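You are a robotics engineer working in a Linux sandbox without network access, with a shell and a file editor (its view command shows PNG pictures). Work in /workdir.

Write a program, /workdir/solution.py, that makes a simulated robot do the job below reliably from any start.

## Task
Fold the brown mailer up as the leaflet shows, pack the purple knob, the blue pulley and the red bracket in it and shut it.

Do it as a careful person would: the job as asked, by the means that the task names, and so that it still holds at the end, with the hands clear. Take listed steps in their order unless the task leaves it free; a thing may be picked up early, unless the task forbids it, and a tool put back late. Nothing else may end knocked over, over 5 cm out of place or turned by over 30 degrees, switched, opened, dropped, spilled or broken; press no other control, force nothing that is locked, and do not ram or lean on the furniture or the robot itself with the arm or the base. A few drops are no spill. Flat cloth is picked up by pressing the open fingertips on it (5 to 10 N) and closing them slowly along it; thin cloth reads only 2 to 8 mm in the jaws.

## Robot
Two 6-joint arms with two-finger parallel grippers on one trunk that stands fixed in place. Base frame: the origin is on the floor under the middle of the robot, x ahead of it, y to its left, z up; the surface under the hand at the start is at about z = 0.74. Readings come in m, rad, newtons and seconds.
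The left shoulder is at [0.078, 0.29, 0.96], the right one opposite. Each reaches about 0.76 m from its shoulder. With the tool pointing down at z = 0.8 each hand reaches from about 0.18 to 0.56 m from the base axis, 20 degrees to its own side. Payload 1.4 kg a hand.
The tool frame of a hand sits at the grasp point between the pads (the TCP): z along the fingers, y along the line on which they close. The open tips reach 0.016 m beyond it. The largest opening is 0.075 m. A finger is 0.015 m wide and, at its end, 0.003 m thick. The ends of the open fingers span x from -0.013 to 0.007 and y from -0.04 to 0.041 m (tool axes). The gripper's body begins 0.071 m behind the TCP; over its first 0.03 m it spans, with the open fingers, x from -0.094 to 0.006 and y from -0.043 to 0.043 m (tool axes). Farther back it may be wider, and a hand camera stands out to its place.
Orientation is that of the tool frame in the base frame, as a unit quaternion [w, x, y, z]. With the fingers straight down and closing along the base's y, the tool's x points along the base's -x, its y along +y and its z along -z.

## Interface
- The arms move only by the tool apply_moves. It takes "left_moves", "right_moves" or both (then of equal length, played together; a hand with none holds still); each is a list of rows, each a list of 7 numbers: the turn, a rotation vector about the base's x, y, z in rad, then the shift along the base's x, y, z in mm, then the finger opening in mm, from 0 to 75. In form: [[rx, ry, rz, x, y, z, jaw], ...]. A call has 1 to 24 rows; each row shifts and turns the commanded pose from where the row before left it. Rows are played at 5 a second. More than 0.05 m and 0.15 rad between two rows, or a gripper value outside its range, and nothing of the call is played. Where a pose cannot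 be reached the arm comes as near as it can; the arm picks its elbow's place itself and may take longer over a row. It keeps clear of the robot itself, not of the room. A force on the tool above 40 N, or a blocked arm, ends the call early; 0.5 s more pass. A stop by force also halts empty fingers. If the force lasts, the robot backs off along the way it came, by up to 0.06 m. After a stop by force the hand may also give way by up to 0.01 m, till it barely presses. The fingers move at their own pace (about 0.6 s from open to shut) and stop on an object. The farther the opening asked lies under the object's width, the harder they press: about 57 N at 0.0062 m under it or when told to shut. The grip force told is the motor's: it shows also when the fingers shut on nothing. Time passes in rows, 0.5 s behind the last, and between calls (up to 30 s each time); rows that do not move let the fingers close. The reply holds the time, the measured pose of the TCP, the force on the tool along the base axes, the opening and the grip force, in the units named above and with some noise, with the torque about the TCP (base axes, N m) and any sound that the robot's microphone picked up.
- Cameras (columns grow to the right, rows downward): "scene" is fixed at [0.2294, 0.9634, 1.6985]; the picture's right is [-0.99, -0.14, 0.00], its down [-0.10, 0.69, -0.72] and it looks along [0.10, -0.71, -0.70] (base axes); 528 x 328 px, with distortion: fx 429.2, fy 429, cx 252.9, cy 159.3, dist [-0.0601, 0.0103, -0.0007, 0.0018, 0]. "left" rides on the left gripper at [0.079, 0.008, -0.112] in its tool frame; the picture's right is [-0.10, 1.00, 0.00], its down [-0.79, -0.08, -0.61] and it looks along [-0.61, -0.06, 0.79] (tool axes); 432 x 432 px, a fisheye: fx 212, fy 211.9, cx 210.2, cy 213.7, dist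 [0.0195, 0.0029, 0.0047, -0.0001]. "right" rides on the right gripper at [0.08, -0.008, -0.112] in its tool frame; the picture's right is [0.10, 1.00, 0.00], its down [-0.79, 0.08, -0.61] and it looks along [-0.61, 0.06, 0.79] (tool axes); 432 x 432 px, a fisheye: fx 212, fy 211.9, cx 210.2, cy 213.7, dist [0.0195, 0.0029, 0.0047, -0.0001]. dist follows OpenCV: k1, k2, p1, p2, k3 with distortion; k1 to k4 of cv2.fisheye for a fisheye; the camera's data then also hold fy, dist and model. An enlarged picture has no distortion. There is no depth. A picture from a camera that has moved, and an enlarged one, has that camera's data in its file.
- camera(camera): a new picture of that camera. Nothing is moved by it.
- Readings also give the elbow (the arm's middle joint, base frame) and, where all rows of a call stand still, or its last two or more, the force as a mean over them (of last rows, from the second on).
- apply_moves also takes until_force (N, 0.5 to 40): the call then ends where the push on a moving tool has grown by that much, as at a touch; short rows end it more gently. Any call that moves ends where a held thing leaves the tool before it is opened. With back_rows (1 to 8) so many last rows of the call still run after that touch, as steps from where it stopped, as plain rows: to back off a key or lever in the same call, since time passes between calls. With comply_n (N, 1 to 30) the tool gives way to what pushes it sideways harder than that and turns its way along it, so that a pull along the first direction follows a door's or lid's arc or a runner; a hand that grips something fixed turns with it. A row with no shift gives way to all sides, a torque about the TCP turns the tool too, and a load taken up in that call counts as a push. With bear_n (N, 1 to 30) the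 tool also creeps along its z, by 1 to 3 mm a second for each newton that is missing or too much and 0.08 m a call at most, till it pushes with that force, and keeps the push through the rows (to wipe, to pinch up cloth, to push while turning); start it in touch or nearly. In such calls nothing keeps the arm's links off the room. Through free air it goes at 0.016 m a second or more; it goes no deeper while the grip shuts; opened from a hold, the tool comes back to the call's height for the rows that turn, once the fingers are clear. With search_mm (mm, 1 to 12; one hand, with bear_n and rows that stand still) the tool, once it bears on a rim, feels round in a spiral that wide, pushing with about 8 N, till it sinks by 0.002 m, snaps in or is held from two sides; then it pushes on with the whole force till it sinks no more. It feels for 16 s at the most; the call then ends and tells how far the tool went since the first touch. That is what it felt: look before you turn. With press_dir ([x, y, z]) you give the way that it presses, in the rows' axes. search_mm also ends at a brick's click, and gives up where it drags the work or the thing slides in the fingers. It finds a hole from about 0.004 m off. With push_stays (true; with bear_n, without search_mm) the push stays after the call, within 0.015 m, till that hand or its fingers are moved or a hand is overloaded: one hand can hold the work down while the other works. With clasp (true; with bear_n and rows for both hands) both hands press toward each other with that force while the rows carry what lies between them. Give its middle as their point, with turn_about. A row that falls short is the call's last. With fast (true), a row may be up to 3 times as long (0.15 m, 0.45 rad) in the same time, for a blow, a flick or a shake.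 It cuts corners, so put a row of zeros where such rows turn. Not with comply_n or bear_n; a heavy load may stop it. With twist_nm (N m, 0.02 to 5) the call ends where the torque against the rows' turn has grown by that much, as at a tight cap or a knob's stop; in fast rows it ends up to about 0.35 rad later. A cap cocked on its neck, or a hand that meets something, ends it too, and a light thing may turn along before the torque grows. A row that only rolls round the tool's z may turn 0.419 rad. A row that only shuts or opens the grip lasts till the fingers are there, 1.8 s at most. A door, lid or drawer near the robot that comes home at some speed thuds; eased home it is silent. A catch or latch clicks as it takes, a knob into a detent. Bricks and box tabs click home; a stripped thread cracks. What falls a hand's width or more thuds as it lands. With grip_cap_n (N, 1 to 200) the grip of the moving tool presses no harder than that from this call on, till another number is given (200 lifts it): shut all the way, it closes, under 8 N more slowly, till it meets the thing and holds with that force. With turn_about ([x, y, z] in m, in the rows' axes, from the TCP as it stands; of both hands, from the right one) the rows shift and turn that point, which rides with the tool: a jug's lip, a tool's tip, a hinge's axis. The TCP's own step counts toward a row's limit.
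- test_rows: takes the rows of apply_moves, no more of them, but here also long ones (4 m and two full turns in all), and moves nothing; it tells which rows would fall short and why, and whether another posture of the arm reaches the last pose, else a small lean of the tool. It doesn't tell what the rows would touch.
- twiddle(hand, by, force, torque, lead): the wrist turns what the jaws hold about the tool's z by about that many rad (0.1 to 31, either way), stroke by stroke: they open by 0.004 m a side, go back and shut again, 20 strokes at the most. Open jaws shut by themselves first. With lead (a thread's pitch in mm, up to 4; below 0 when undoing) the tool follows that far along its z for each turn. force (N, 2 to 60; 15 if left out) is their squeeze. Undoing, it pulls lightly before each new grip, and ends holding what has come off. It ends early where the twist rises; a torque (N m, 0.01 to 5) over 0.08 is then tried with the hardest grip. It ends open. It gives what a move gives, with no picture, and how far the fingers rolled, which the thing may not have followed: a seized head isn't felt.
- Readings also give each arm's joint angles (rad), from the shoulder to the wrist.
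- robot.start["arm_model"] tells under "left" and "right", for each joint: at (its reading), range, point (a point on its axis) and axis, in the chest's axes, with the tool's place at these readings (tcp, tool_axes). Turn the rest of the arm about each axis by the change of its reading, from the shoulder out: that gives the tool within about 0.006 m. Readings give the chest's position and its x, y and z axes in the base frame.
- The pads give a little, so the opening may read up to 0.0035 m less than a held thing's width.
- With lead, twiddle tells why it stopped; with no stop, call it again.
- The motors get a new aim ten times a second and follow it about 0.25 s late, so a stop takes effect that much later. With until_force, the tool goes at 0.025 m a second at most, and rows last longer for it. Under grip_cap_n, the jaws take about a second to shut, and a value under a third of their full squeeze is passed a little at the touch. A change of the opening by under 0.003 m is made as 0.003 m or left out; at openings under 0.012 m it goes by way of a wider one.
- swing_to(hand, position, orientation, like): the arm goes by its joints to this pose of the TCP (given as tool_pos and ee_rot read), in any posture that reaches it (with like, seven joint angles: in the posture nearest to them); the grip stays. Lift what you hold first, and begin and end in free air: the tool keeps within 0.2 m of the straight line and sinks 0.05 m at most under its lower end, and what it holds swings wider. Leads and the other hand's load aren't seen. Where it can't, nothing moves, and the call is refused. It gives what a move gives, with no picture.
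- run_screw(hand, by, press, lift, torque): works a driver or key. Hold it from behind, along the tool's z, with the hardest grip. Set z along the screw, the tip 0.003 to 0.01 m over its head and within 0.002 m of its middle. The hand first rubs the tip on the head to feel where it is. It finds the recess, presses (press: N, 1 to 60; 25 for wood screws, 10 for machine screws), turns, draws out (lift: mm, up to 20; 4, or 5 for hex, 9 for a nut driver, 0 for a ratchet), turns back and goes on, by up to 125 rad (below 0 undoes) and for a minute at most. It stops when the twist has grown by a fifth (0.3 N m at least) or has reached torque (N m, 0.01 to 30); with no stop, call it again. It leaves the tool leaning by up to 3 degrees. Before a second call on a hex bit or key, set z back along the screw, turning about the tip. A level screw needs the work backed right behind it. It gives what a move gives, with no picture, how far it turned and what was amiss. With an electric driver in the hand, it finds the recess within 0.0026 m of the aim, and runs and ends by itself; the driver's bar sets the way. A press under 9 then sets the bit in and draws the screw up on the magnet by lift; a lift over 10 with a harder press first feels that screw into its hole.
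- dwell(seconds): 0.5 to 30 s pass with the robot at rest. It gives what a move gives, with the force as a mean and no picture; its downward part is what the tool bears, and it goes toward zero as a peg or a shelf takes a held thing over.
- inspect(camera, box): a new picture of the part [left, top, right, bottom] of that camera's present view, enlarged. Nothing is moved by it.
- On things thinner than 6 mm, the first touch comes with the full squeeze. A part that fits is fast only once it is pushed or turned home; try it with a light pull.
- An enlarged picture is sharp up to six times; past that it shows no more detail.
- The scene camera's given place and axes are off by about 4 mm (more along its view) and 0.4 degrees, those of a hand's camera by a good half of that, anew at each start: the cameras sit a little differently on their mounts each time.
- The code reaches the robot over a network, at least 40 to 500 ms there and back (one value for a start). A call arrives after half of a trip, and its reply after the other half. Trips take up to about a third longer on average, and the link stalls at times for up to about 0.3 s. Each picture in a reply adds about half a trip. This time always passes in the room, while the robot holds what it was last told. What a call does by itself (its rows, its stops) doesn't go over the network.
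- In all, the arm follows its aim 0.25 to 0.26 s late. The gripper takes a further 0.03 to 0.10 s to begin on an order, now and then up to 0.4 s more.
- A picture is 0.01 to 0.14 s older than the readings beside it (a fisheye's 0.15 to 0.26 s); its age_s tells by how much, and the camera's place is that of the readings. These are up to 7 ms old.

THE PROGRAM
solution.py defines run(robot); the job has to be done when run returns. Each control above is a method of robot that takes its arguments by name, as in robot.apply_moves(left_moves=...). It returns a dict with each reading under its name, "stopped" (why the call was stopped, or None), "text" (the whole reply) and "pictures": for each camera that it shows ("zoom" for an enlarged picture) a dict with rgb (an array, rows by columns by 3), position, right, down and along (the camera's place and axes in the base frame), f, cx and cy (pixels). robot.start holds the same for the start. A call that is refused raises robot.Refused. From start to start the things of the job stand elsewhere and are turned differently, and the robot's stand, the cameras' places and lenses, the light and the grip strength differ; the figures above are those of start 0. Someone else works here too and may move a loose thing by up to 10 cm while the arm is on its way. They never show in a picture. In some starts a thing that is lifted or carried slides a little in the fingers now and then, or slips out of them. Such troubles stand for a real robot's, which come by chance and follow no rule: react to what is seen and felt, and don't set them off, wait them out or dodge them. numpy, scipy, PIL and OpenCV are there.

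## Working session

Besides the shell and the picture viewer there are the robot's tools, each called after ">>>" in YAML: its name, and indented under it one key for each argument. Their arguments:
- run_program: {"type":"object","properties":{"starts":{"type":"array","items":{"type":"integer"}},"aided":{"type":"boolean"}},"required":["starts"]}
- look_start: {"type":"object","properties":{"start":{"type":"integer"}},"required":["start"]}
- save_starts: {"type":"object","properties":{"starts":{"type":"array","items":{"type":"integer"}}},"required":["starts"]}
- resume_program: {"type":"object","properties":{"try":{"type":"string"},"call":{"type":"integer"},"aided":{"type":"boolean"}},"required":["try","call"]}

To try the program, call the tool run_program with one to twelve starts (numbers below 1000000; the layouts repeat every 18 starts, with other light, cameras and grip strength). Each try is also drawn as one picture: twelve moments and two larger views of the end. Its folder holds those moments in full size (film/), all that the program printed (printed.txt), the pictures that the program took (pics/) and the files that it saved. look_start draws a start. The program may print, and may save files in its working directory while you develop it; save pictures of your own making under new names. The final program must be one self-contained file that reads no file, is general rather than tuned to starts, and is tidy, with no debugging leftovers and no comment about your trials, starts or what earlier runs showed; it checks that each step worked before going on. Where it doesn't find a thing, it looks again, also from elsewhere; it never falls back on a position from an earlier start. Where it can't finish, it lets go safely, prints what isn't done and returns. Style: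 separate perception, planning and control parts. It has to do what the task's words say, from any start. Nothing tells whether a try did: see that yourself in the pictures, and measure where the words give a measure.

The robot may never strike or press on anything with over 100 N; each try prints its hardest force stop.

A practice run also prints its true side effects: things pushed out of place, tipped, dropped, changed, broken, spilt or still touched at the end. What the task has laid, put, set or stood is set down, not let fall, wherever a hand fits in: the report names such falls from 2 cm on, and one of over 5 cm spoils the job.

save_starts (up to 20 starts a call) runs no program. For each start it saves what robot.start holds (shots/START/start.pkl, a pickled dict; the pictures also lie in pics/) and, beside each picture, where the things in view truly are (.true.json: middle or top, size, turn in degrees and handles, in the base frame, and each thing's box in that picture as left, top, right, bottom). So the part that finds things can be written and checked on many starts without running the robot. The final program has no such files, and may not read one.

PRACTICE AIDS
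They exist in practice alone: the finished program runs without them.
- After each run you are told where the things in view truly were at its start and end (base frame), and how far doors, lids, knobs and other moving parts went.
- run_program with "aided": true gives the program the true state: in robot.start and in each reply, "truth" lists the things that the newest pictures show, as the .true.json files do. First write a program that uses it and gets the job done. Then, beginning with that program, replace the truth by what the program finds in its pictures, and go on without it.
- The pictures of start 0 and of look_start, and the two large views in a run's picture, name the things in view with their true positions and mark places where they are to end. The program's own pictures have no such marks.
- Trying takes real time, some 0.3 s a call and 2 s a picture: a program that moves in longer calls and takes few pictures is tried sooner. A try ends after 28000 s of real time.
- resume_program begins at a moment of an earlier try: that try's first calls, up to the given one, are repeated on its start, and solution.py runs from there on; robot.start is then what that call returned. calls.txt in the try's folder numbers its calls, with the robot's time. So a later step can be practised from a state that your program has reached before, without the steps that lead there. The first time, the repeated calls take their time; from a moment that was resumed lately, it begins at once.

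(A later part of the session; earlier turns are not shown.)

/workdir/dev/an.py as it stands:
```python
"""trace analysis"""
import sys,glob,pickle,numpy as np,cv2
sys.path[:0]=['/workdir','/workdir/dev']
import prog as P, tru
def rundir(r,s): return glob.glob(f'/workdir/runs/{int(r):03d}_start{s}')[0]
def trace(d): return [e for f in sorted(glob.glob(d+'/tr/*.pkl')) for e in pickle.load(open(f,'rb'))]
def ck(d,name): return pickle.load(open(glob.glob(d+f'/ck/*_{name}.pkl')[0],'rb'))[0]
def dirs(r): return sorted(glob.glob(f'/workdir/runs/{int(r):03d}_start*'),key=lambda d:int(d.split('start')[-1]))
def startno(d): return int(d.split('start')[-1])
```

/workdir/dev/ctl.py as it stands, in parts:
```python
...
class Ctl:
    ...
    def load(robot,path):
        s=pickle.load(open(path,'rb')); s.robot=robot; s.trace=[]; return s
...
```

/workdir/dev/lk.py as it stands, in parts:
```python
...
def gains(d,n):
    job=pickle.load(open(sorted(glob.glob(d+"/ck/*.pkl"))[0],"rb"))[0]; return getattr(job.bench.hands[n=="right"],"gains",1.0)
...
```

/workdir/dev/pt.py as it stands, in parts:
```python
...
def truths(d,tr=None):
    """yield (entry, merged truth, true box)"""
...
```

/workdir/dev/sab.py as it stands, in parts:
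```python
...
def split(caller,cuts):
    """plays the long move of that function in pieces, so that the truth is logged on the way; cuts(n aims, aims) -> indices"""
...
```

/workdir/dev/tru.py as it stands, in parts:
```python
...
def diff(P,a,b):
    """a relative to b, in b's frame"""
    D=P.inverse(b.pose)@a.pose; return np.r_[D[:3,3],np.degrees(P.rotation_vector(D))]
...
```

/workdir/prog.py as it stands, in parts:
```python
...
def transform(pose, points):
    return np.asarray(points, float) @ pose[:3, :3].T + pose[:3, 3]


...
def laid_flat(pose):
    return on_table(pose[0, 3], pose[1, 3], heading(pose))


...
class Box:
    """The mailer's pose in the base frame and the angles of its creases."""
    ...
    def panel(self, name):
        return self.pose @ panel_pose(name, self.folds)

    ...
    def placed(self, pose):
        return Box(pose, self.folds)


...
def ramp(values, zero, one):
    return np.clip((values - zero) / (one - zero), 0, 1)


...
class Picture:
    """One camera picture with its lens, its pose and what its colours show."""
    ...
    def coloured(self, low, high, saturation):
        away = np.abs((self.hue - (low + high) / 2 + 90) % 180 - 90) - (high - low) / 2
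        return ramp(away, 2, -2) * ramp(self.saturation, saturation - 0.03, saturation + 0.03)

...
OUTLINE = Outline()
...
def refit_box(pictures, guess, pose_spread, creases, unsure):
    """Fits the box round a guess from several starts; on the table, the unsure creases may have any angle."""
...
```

```bash
cd /workdir && cat dev/lk.py; echo -----; cat dev/surveyeval.py; echo ----; cat dev/ed.py; cat dev/build.py
```

```text
"""overlay of looks: lk.py RUN:START:CALL ... (yellow = belief, magenta = truth put in the belief's frame)"""
import sys; sys.path.insert(0,'/workdir/dev')
import an,tru,pt,numpy as np; P=an.P
import glob,pickle,functools
@functools.lru_cache(None)
def gains(d,n):
    job=pickle.load(open(sorted(glob.glob(d+"/ck/*.pkl"))[0],"rb"))[0]; return getattr(job.bench.hands[n=="right"],"gains",1.0)
def looks(d):
    raws=[]
    for e,m,tb in pt.truths(d):
        if e['kind']=='raw': raws.append(e)
        elif e['kind']=='look':
            pics=[P.Picture(r["data"],e["hands"][n]["camera"],gains(d,n)) for n,r in zip(e['eyes'],raws[-len(e['eyes']):])]
            yield e,pics,tb
if __name__=='__main__':
    ims=[]
    for a in sys.argv[1:]:
        r,s,c=map(int,a.split(':'))
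        for e,pics,tb in looks(an.rundir(r,s)):
            if e['call']==c:
                bel=P.Box(*e['box'])
                for p in pics: ims.append(tru.overlay(P,p,[bel],2,a)[400:864,150:750])
    tru.sheet(ims,min(len(ims),3))
-----
"""find_part on the recorded survey pictures: old against new"""
import sys,glob,pickle,importlib; sys.path[:0]=['/workdir','/workdir/dev']
import an,numpy as np
from multiprocessing import Pool
NEW=importlib.import_module('prog'); OLD=importlib.import_module('prog_086')
def one(d):
    try: tr=an.trace(d); job=an.ck(d,'survey')
    except Exception: return None
    if not hasattr(job.bench.hands[0],'gains'): return None
    H={h.name:h for h in job.bench.hands}; raws=[]; last=None
    for e in tr:
        if e['kind']=='step': break
        if e['kind']=='move': last=e
        if e['kind']=='raw' and last and last['tag'].startswith('calibrate') and e['camera'] in H:
            h=H[e['camera']]; raws.append((e['data'],h.arm.camera(last['hands'][h.name]['joints']),h.gains))
    raws=raws[-12:]
    if len(raws)<12: return None
    out=[]
    for M in (OLD,NEW):
        pics=[M.Picture(*r) for r in raws]; row=[]
        for part in M.PARTS:
            pose=M.find_part(pics,part,-9)
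            row.append((None,0) if pose is None else (pose[:2,3],sum(M.part_support(p,p.blobs(part),part,pose) for p in pics)))
        out.append(row)
    return d[14:],out
if __name__=='__main__':
    D={}
    for d in sorted(glob.glob('/workdir/runs/0[6-9]*_start*')):
        if glob.glob(d+'/ck/*survey.pkl') and glob.glob(d+'/tr/00[0-4]*.pkl'): D[d.split('start')[1]]=d
    R=[r for r in Pool(2).map(one,list(D.values())) if r]; print(len(R))
    for k in range(3):
        mv=[(round(float(np.linalg.norm(o[0][k][0]-o[1][k][0])),1),round(o[0][k][1],2),round(o[1][k][1],2),d) for d,o in R if o[0][k][0] is not None and o[1][k][0] is not None]
        print(k,len(mv),'moved',sorted(mv)[-3:],'lowest new',sorted(mv,key=lambda x:x[2])[:3],'worst change',sorted(mv,key=lambda x:x[2]-x[1])[:2])
----
def sub(p,*pairs):
    p='/workdir/src/'+p; s=open(p).read()
    for a,b in zip(pairs[::2],pairs[1::2]):
        assert s.count(a)==1,(p,a,s.count(a)); s=s.replace(a,b)
    open(p,'w').write(s)
def between(p,a,b,new):
    p='/workdir/src/'+p; s=open(p).read(); assert s.count(a)==1,(p,a,s.count(a)); i=s.index(a); j=s.index(b,i) if b else len(s)
    open(p,'w').write(s[:i]+new+s[j:])
"""concatenate src/*.py -> prog.py"""
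import glob
open('/workdir/prog.py','w').write(''.join(open(f).read() for f in sorted(glob.glob('/workdir/src/*.py'))).rstrip()+'\n')
```

```bash
cd /workdir && cat > dev/expoeval.py <<'E'
"""all traced looks, refitted with exposure variants"""
import sys,glob,pickle,numpy as np,cv2
sys.path.insert(0,'/workdir/dev')
cv2.setNumThreads(1)
import an,tru,pt,lk; P=an.P
from multiprocessing import Pool
def level(pic):
    card=pic.value[pic.card>0.5]
    return np.percentile(card,90) if len(card)>1500 else 255
def variant(data,pose,gains,kind,ref):
    pic=P.Picture(data,pose,gains); k=min(1,level(pic)/ref)
    if kind=='pale':
        gl=pic.coloured(10,33,0.13)*P.ramp(pic.value,240,252)
        pale=P.ramp(pic.saturation,0.22,0.17)*P.ramp(pic.value,115*k,135*k)*(1-gl)
        pic.background=np.maximum(pic.mat,pale)
        pic.evidence=cv2.resize(pic.card-pic.background,None,fx=0.25,fy=0.25,interpolation=cv2.INTER_AREA)
    return pic,k
VAR=[('pale',1),('pale',175),('pale',210)]
def probe(b):
    return np.array([P.transform(b.panel(n),P.OUTLINE.loops[n]).mean(0) for n in P.PANELS])
def one(d):
    out=[];raws=[]
    try:
        for e,m,tb in pt.truths(d):
            if e['kind']=='raw': raws.append(e); continue
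            if e['kind']!='look' or tb is None or not e['fit']: continue
            spread,cre=e['fit'][2],e['fit'][3]; g=P.Box(*e['guess'])
            if spread==P.ON_TABLE: g=g.placed(P.laid_flat(g.pose))
            res=[];prev=None
            for kind,ref in VAR:
                pk=[variant(r['data'],e['hands'][n]['camera'],lk.gains(d,n),kind,ref) for n,r in zip(e['eyes'],raws[-len(e['eyes']):])]
                ks=[k for _,k in pk]
                if prev is not None and ks==prev: res.append(res[-1]); continue
                prev=ks
                s=P.refit_box([p for p,_ in pk],g,spread,list(cre),[c for c in cre if cre[c]==12])
                res.append(dict(k=min(ks),hits=s.hits,agree=s.agreement,box=(s.box.pose,dict(s.box.folds))))
            out.append(dict(d=d.split('/')[-1],call=e['call'],tag=e['tag'],spread=spread,truth=(tb.pose,dict(tb.folds)),creases=list(cre),res=res))
    except Exception as x: print(d,repr(x))
    pickle.dump(out,open('/tmp/ee/'+d.split('/')[-1]+'.pkl','wb'))
    return len(out)
if __name__=='__main__':
    import os; os.makedirs('/tmp/ee',exist_ok=True)
    D=[d for n in sys.argv[1:] for d in an.dirs(n) if glob.glob(d+'/tr/*') and glob.glob(d+'/ck/*')]
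    for d,n in zip(D,Pool(2).imap(one,D)): print(d,n,flush=True)
E
export OMP_NUM_THREADS=1 OPENBLAS_NUM_THREADS=1; time timeout 560 python3 dev/expoeval.py 97 92 88
```

```text
/workdir/runs/097_start308 5
/workdir/runs/097_start310 6
/workdir/runs/097_start1812 6
/workdir/runs/097_start1815 5
/workdir/runs/097_start5415 5
/workdir/runs/097_start7215 5
/workdir/runs/097_start9015 11
/workdir/runs/097_start10815 5
/workdir/runs/097_start495030 6
/workdir/runs/097_start698523 5
/workdir/runs/097_start795244 6
/workdir/runs/092_start1815 3
/workdir/runs/092_start3615 3
/workdir/runs/092_start5415 6
/workdir/runs/092_start7215 5
/workdir/runs/092_start84003 3
/workdir/runs/092_start698523 4
/workdir/runs/088_start298 4
/workdir/runs/088_start301 29
/workdir/runs/088_start302 18
/workdir/runs/088_start304 21
/workdir/runs/088_start305 24
/workdir/runs/088_start306 25
/workdir/runs/088_start307 5
/workdir/runs/088_start308 13
/workdir/runs/088_start309 10
/workdir/runs/088_start310 11
/workdir/runs/088_start311 14
/workdir/runs/088_start312 12
real	2m12.727s
user	4m9.635s
sys	0m0.949s
```

```bash
cd /workdir && export OMP_NUM_THREADS=1 OPENBLAS_NUM_THREADS=1; (python3 dev/expoeval.py 85 84 83 81 76 73 > /tmp/ee.log 2>&1 &) ; cat > dev/exposhow.py <<'E'
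import sys,glob,pickle,numpy as np,collections
sys.path.insert(0,'/workdir/dev')
import an,tru; P=an.P
R=[r for f in sorted(glob.glob('/tmp/ee/*.pkl')) for r in pickle.load(open(f,'rb'))]
print(len(R),'looks')
def ferr(r,v):
    t=P.Box(*r['truth']); b=P.Box(*v['box'])
    return max([abs(t[c]-b[c]) for c in r['creases'] if c in('back','front','lid','outer','outer_r','front_ear','front_ear_r','back_ear','back_ear_r')] or [0])
def perr(r,v):
    d=tru.diff(P,P.Box(*r['truth']),P.Box(*v['box'])); return np.linalg.norm(d[:3]),np.linalg.norm(d[3:])
G=collections.defaultdict(list)
for r in R: G[r['tag'].split(':')[0]].append(r)
ok=lambda v:v['hits']>=45 and v['agree']>=0.62
for tag,rs in sorted(G.items(),key=lambda t:-len(t[1])):
    s=f'{tag:18s} n{len(rs):4d}'
    for i in range(len(rs[0]['res'])):
        V=[r['res'][i] for r in rs]
        s+=f" | bad{sum(not ok(v) for v in V):2d} hit{min(v['hits'] for v in V):3d}/{np.percentile([v['hits'] for v in V],10):3.0f} ag{np.percentile([v['agree'] for v in V],10):.2f} p{np.mean([perr(r,v)[0] for r,v in zip(rs,V)]):4.1f} r{np.mean([perr(r,v)[1] for r,v in zip(rs,V)]):.2f} f{np.mean([ferr(r,v) for r,v in zip(rs,V)]):4.1f}"
    print(s)
for i in range(1,len(R[0]['res'])):
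    print('variant',i)
    for r in R:
        a,b=r['res'][0],r['res'][i]
        d=tru.diff(P,P.Box(*a['box']),P.Box(*b['box']))
        if ok(a)!=ok(b) or np.linalg.norm(d[:3])>6 or abs(ferr(r,a)-ferr(r,b))>8:
            print('  ',r['d'],r['call'],r['tag'],f"k{b['k']:.2f} {a['hits']}/{a['agree']:.2f}->{b['hits']}/{b['agree']:.2f} pos {perr(r,a)[0]:.0f}->{perr(r,b)[0]:.0f} rot {perr(r,a)[1]:.0f}->{perr(r,b)[1]:.0f} fold {ferr(r,a):.0f}->{ferr(r,b):.0f}")
E
sleep 560; cat /tmp/ee.log | wc -l
```

```text
33
```

```bash
cd /workdir && sleep 540; cat /tmp/ee.log | wc -l
```

```text
71
```

```bash
cd /workdir && sleep 200; cat /tmp/ee.log | wc -l; python3 dev/exposhow.py
```

```text
71
2022 looks
bend_in            n 264 | bad 0 hit 56/100 ag0.86 p10.4 r0.58 f 2.8 | bad 0 hit 56/102 ag0.85 p10.4 r0.60 f 2.8 | bad 0 hit 53/102 ag0.85 p10.4 r0.58 f 2.8
bend_flaps         n 234 | bad 5 hit 24/207 ag0.84 p14.2 r1.03 f 1.9 | bad 4 hit 27/215 ag0.84 p13.8 r1.30 f 1.9 | bad 4 hit 24/218 ag0.84 p13.8 r1.30 f 1.9
slide_by_wall      n 194 | bad 0 hit120/144 ag0.88 p10.0 r0.59 f 2.8 | bad 0 hit120/157 ag0.88 p10.0 r0.60 f 2.8 | bad 0 hit123/165 ag0.88 p10.0 r0.60 f 2.8
put_in             n 162 | bad 0 hit155/179 ag0.88 p10.1 r0.68 f 1.5 | bad 0 hit162/191 ag0.88 p10.1 r0.70 f 1.5 | bad 0 hit162/195 ag0.88 p10.1 r0.70 f 1.5
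fold_ears          n 142 | bad 0 hit119/141 ag0.90 p10.0 r0.67 f 7.1 | bad 0 hit119/150 ag0.90 p10.0 r0.68 f 7.2 | bad 0 hit132/160 ag0.90 p10.0 r0.68 f 7.5
lift_flap          n 129 | bad 0 hit127/141 ag0.92 p10.2 r0.69 f13.2 | bad 0 hit131/155 ag0.93 p10.2 r0.70 f13.0 | bad 0 hit141/165 ag0.93 p10.2 r0.69 f13.5
bring_to_place     n 125 | bad 0 hit 95/123 ag0.91 p10.2 r0.64 f 2.5 | bad 0 hit117/127 ag0.91 p10.2 r0.64 f 2.5 | bad 0 hit123/130 ag0.91 p10.2 r0.64 f 2.6
take_stock         n 117 | bad 2 hit  4/227 ag0.84 p19.7 r1.06 f12.3 | bad 2 hit 19/239 ag0.84 p19.5 r1.23 f10.5 | bad 2 hit 23/244 ag0.85 p19.5 r1.10 f11.0
pry_wing           n  93 | bad 0 hit160/198 ag0.88 p10.7 r0.47 f 0.0 | bad 0 hit160/198 ag0.88 p10.7 r0.47 f 0.0 | bad 0 hit161/198 ag0.88 p10.7 r0.47 f 0.0
fold_front         n  89 | bad 5 hit 29/ 70 ag0.74 p12.0 r2.29 f 4.2 | bad 0 hit 70/ 88 ag0.75 p11.0 r1.96 f 4.0 | bad 0 hit 89/104 ag0.75 p10.6 r1.79 f 4.1
hold_mailer        n  89 | bad 0 hit113/131 ag0.88 p10.8 r0.71 f 3.7 | bad 0 hit113/140 ag0.89 p10.8 r0.72 f 3.7 | bad 0 hit115/146 ag0.89 p10.7 r0.72 f 3.7
crease_back        n  86 | bad 0 hit 84/104 ag0.82 p11.0 r1.52 f 4.9 | bad 0 hit 87/106 ag0.82 p10.9 r1.52 f 4.7 | bad 0 hit 91/112 ag0.82 p10.9 r1.50 f 4.9
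fork_front         n  83 | bad 4 hit 30/ 72 ag0.71 p10.5 r1.11 f 3.9 | bad 1 hit 70/ 75 ag0.71 p10.6 r1.11 f 3.8 | bad 0 hit 79/ 90 ag0.74 p10.5 r1.09 f 3.8
square_walls       n  82 | bad 0 hit129/139 ag0.91 p 9.8 r0.56 f 7.9 | bad 0 hit132/147 ag0.91 p 9.8 r0.57 f 7.9 | bad 0 hit131/155 ag0.91 p 9.8 r0.57 f 7.9
press_home         n  70 | bad 0 hit258/361 ag0.88 p12.4 r0.51 f 2.3 | bad 0 hit272/366 ag0.88 p12.4 r0.52 f 2.3 | bad 0 hit282/368 ag0.88 p12.4 r0.51 f 2.3
pack               n  63 | bad 0 hit314/344 ag0.85 p 9.7 r0.68 f 1.1 | bad 0 hit344/388 ag0.86 p 9.7 r0.70 f 1.1 | bad 0 hit342/402 ag0.86 p 9.7 r0.70 f 1.1
variant 1
   073_start248038 179 fold_ears:1822 k0.85 165/0.92->183/0.93 pos 7->7 rot 1->1 fold 5->17
   073_start301257 184 lift_flap:1850 k0.80 192/0.98->201/0.99 pos 10->11 rot 0->0 fold 25->13
   076_start334011 260 fold_ears:1839 k0.80 182/0.96->193/0.96 pos 13->13 rot 0->0 fold 14->6
   076_start438927 214 lift_flap:1867 k0.70 165/0.98->180/0.98 pos 13->13 rot 0->1 fold 12->2
   076_start518722 255 fold_ears:1839 k0.87 193/0.95->195/0.95 pos 6->6 rot 1->1 fold 20->8
   083_start205 255 fold_ears:1860 k0.93 182/0.94->184/0.93 pos 10->10 rot 0->0 fold 7->19
   083_start206 249 take_stock:1506 k0.82 250/0.92->258/0.91 pos 12->12 rot 1->1 fold 56->71
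   083_start206 309 take_stock:1506 k0.84 269/0.93->284/0.68 pos 13->32 rot 1->0 fold 5->59
   083_start206 369 take_stock:1506 k0.84 263/0.67->294/0.72 pos 32->32 rot 1->1 fold 124->58
   083_start213 163 fold_front:1747 k0.78 85/0.96->157/0.98 pos 5->8 rot 1->2 fold 10->10
   083_start213 166 fork_front:1778 k0.75 30/0.91->140/0.95 pos 2->3 rot 1->1 fold 10->9
   083_start213 181 fold_front:1747 k0.74 50/0.91->158/0.96 pos 20->7 rot 2->1 fold 5->4
   083_start536523 166 fork_front:1778 k0.81 76/0.97->125/0.93 pos 12->19 rot 0->1 fold 5->4
   083_start536523 294 fold_ears:1860 k0.66 128/0.97->160/0.98 pos 19->19 rot 0->1 fold 18->6
   083_start986244 189 lift_flap:1888 k0.89 150/0.98->178/0.98 pos 6->6 rot 0->0 fold 5->13
   084_start200 252 fold_ears:1865 k0.84 193/0.96->194/0.95 pos 6->7 rot 1->1 fold 19->7
   084_start209 176 fold_ears:1865 k0.94 178/0.93->181/0.93 pos 12->12 rot 0->0 fold 11->3
   084_start213 166 fork_front:1783 k0.74 33/0.97->146/0.95 pos 3->3 rot 1->1 fold 3->3
   084_start213 181 fold_front:1752 k0.74 59/0.98->154/0.97 pos 3->5 rot 1->1 fold 4->3
   084_start213 638 bend_flaps:2296 k0.47 29/0.07->65/0.18 pos 232->192 rot 11->42 fold 5->7
   084_start213 645 take_stock:1506 k0.41 4/0.01->45/0.14 pos 210->171 rot 23->54 fold 137->2
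   084_start213 650 bend_flaps:2284 k0.44 24/0.07->48/0.14 pos 174->168 rot 40->50 fold 19->3
   084_start438927 554 bend_flaps:2296 k0.60 24/0.06->41/0.13 pos 246->178 rot 11->33 fold 1->10
   084_start438927 564 bend_flaps:2284 k0.63 153/0.61->225/0.68 pos 12->12 rot 4->3 fold 2->1
   084_start438927 584 take_stock:1506 k0.49 11/0.12->19/0.11 pos 761->757 rot 26->16 fold 130->56
   084_start536523 208 fork_front:1783 k0.75 35/0.97->126/0.93 pos 16->14 rot 1->0 fold 3->3
   084_start536523 223 fold_front:1752 k0.74 39/0.93->164/0.98 pos 10->17 rot 2->1 fold 5->4
   084_start536523 238 fold_front:1752 k0.75 48/0.66->163/0.95 pos 15->17 rot 5->1 fold 6->4
   084_start536523 241 fork_front:1783 k0.80 67/1.00->117/0.99 pos 9->15 rot 1->1 fold 4->3
   084_start536523 273 fold_ears:1865 k0.74 151/0.96->164/0.95 pos 21->21 rot 1->1 fold 11->2
   084_start536523 351 fold_ears:1865 k0.69 137/0.99->169/0.98 pos 16->16 rot 0->0 fold 2->11
   085_start237240 255 fold_ears:1867 k0.87 169/0.98->172/0.98 pos 4->4 rot 1->1 fold 6->18
   085_start545883 160 crease_back:1739 k0.89 126/0.89->129/0.88 pos 11->11 rot 2->2 fold 18->3
   088_start301 297 fold_ears:1867 k0.89 168/0.97->182/0.97 pos 24->24 rot 2->2 fold 6->14
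   088_start302 263 fold_ears:1867 k0.88 196/0.96->197/0.97 pos 12->12 rot 1->1 fold 6->18
   088_start306 192 lift_flap:1895 k0.75 163/0.95->187/0.95 pos 10->10 rot 0->0 fold 17->5
   088_start312 141 fold_front:1753 k0.96 79/0.77->85/0.78 pos 22->11 rot 5->3 fold 3->1
   097_start9015 161 fold_front:1778 k0.65 41/1.00->127/0.98 pos 8->8 rot 1->1 fold 6->5
   097_start9015 182 fold_front:1778 k0.65 30/0.86->116/0.96 pos 5->3 rot 0->0 fold 5->4
   097_start9015 203 fold_front:1778 k0.63 30/0.97->111/0.97 pos 8->5 rot 1->1 fold 5->4
   097_start9015 224 fold_front:1778 k0.62 29/0.31->70/0.89 pos 82->10 rot 20->3 fold 6->7
variant 2
   073_start158851 176 fold_ears:1822 k0.74 139/0.93->165/0.93 pos 5->6 rot 1->1 fold 6->18
   073_start158851 189 lift_flap:1850 k0.78 136/0.92->169/0.94 pos 6->6 rot 1->1 fold 6->17
   073_start301257 126 fork_front:1740 k0.73 82/0.74->91/0.75 pos 17->12 rot 2->2 fold 11->10
   073_start768998 159 fold_front:1711 k0.90 88/0.75->102/0.80 pos 7->5 rot 3->2 fold 4->4
   073_start768998 162 fork_front:1740 k0.94 71/0.60->83/0.69 pos 2->6 rot 2->1 fold 5->5
   073_start768998 193 hold_mailer:1928 k0.86 113/0.74->115/0.75 pos 23->15 rot 5->6 fold 2->3
   076_start281749 254 fold_ears:1839 k0.78 179/0.98->198/0.99 pos 3->3 rot 1->1 fold 7->19
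   076_start334011 260 fold_ears:1839 k0.66 182/0.96->194/0.97 pos 13->13 rot 0->0 fold 14->6
   076_start438927 277 fold_ears:1839 k0.61 165/0.98->180/0.98 pos 13->12 rot 1->1 fold 7->19
   076_start461440 142 fold_front:1726 k0.88 93/0.62->89/0.62 pos 11->21 rot 10->12 fold 6->6
   076_start495030 202 lift_flap:1867 k0.68 153/0.91->167/0.92 pos 12->12 rot 0->0 fold 5->17
   076_start518722 255 fold_ears:1839 k0.73 193/0.95->195/0.96 pos 6->6 rot 1->1 fold 20->8
   076_start548295 165 crease_back:1712 k0.72 84/0.76->99/0.80 pos 18->16 rot 3->3 fold 9->10
   076_start548295 281 fold_ears:1839 k0.61 155/0.98->174/0.98 pos 16->16 rot 1->1 fold 9->19
   076_start889613 158 fold_ears:1839 k0.91 188/0.90->189/0.89 pos 9->9 rot 1->1 fold 14->5
   076_start889613 234 fold_ears:1839 k0.72 189/0.96->192/0.96 pos 8->7 rot 0->0 fold 9->21
   083_start200 141 fold_front:1747 k0.88 100/0.78->117/0.81 pos 12->7 rot 4->1 fold 2->2
   083_start200 270 fold_ears:1860 k0.75 193/0.95->193/0.95 pos 6->6 rot 0->0 fold 6->18
   083_start203 144 fold_front:1747 k0.88 75/0.70->91/0.64 pos 12->11 rot 2->6 fold 1->5
   083_start206 249 take_stock:1506 k0.68 250/0.92->262/0.91 pos 12->12 rot 1->1 fold 56->71
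   083_start206 309 take_stock:1506 k0.70 269/0.93->298/0.69 pos 13->32 rot 1->1 fold 5->59
   083_start206 369 take_stock:1506 k0.70 263/0.67->300/0.71 pos 32->32 rot 1->1 fold 124->59
   083_start210 239 fold_ears:1860 k0.70 175/0.95->192/0.95 pos 14->14 rot 0->1 fold 4->15
   083_start213 166 fork_front:1778 k0.62 30/0.91->147/0.94 pos 2->3 rot 1->1 fold 10->9
   083_start213 181 fold_front:1747 k0.62 50/0.91->167/0.97 pos 20->6 rot 2->1 fold 5->4
   083_start213 294 fold_ears:1860 k0.56 124/0.99->148/0.99 pos 7->7 rot 0->0 fold 6->18
   083_start400620 132 fork_front:1778 k0.91 81/0.72->95/0.76 pos 10->8 rot 1->0 fold 2->2
   083_start536523 294 fold_ears:1860 k0.55 128/0.97->159/0.96 pos 19->19 rot 0->1 fold 18->6
   083_start536523 307 lift_flap:1888 k0.56 154/0.98->186/0.98 pos 19->19 rot 0->0 fold 22->30
   084_start200 189 lift_flap:1893 k0.84 168/0.92->179/0.92 pos 8->8 rot 0->0 fold 4->16
   084_start209 176 fold_ears:1865 k0.78 178/0.93->183/0.93 pos 12->13 rot 0->0 fold 11->3
   084_start213 166 fork_front:1783 k0.62 33/0.97->155/0.95 pos 3->4 rot 1->1 fold 3->2
   084_start213 181 fold_front:1752 k0.62 59/0.98->164/0.98 pos 3->5 rot 1->1 fold 4->4
   084_start213 638 bend_flaps:2296 k0.39 29/0.07->65/0.18 pos 232->192 rot 11->42 fold 5->7
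   084_start213 645 take_stock:1506 k0.35 4/0.01->46/0.14 pos 210->171 rot 23->54 fold 137->2
   084_start213 650 bend_flaps:2284 k0.37 24/0.07->52/0.15 pos 174->168 rot 40->50 fold 19->0
   084_start438927 554 bend_flaps:2296 k0.50 24/0.06->46/0.15 pos 246->179 rot 11->32 fold 1->11
   084_start438927 564 bend_flaps:2284 k0.53 153/0.61->228/0.69 pos 12->12 rot 4->3 fold 2->1
   084_start438927 584 take_stock:1506 k0.41 11/0.12->23/0.15 pos 761->757 rot 26->1 fold 130->104
   084_start536523 208 fork_front:1783 k0.62 35/0.97->133/0.96 pos 16->19 rot 1->1 fold 3->2
   084_start536523 223 fold_front:1752 k0.62 39/0.93->168/0.97 pos 10->17 rot 2->1 fold 5->4
   084_start536523 238 fold_front:1752 k0.63 48/0.66->170/0.96 pos 15->17 rot 5->1 fold 6->4
   084_start536523 241 fork_front:1783 k0.67 67/1.00->131/0.97 pos 9->14 rot 1->0 fold 4->3
   084_start536523 351 fold_ears:1865 k0.57 137/0.99->171/0.99 pos 16->16 rot 0->0 fold 2->11
   085_start128148 144 fork_front:1785 k0.88 74/0.71->90/0.79 pos 9->17 rot 2->1 fold 3->2
   085_start380314 204 lift_flap:1895 k0.90 155/0.97->163/0.98 pos 12->12 rot 1->1 fold 7->19
   085_start545883 160 crease_back:1739 k0.74 126/0.89->132/0.90 pos 11->10 rot 2->2 fold 18->3
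   085_start969251 144 fold_front:1753 k0.81 75/0.68->100/0.74 pos 11->11 rot 3->1 fold 12->12
   085_start969251 255 fold_ears:1867 k0.66 163/0.94->185/0.96 pos 10->10 rot 1->1 fold 9->21
   088_start306 192 lift_flap:1895 k0.63 163/0.95->189/0.95 pos 10->10 rot 0->0 fold 17->4
   088_start308 141 fold_front:1753 k0.85 70/0.65->91/0.66 pos 26->6 rot 12->7 fold 3->2
   088_start312 141 fold_front:1753 k0.80 79/0.77->108/0.86 pos 22->5 rot 5->2 fold 3->1
   088_start312 144 fork_front:1785 k0.85 72/0.70->102/0.78 pos 14->5 rot 2->1 fold 2->2
   088_start312 167 fold_front:1753 k0.81 80/0.82->111/0.88 pos 13->4 rot 3->1 fold 3->1
   097_start7215 160 crease_back:1762 k0.88 131/0.92->137/0.94 pos 8->9 rot 3->3 fold 6->18
   097_start9015 161 fold_front:1778 k0.54 41/1.00->147/0.97 pos 8->6 rot 1->1 fold 6->5
   097_start9015 182 fold_front:1778 k0.55 30/0.86->139/0.96 pos 5->4 rot 0->1 fold 5->3
   097_start9015 203 fold_front:1778 k0.53 30/0.97->135/0.96 pos 8->4 rot 1->1 fold 5->4
   097_start9015 224 fold_front:1778 k0.52 29/0.31->139/0.93 pos 82->7 rot 20->1 fold 6->5
```

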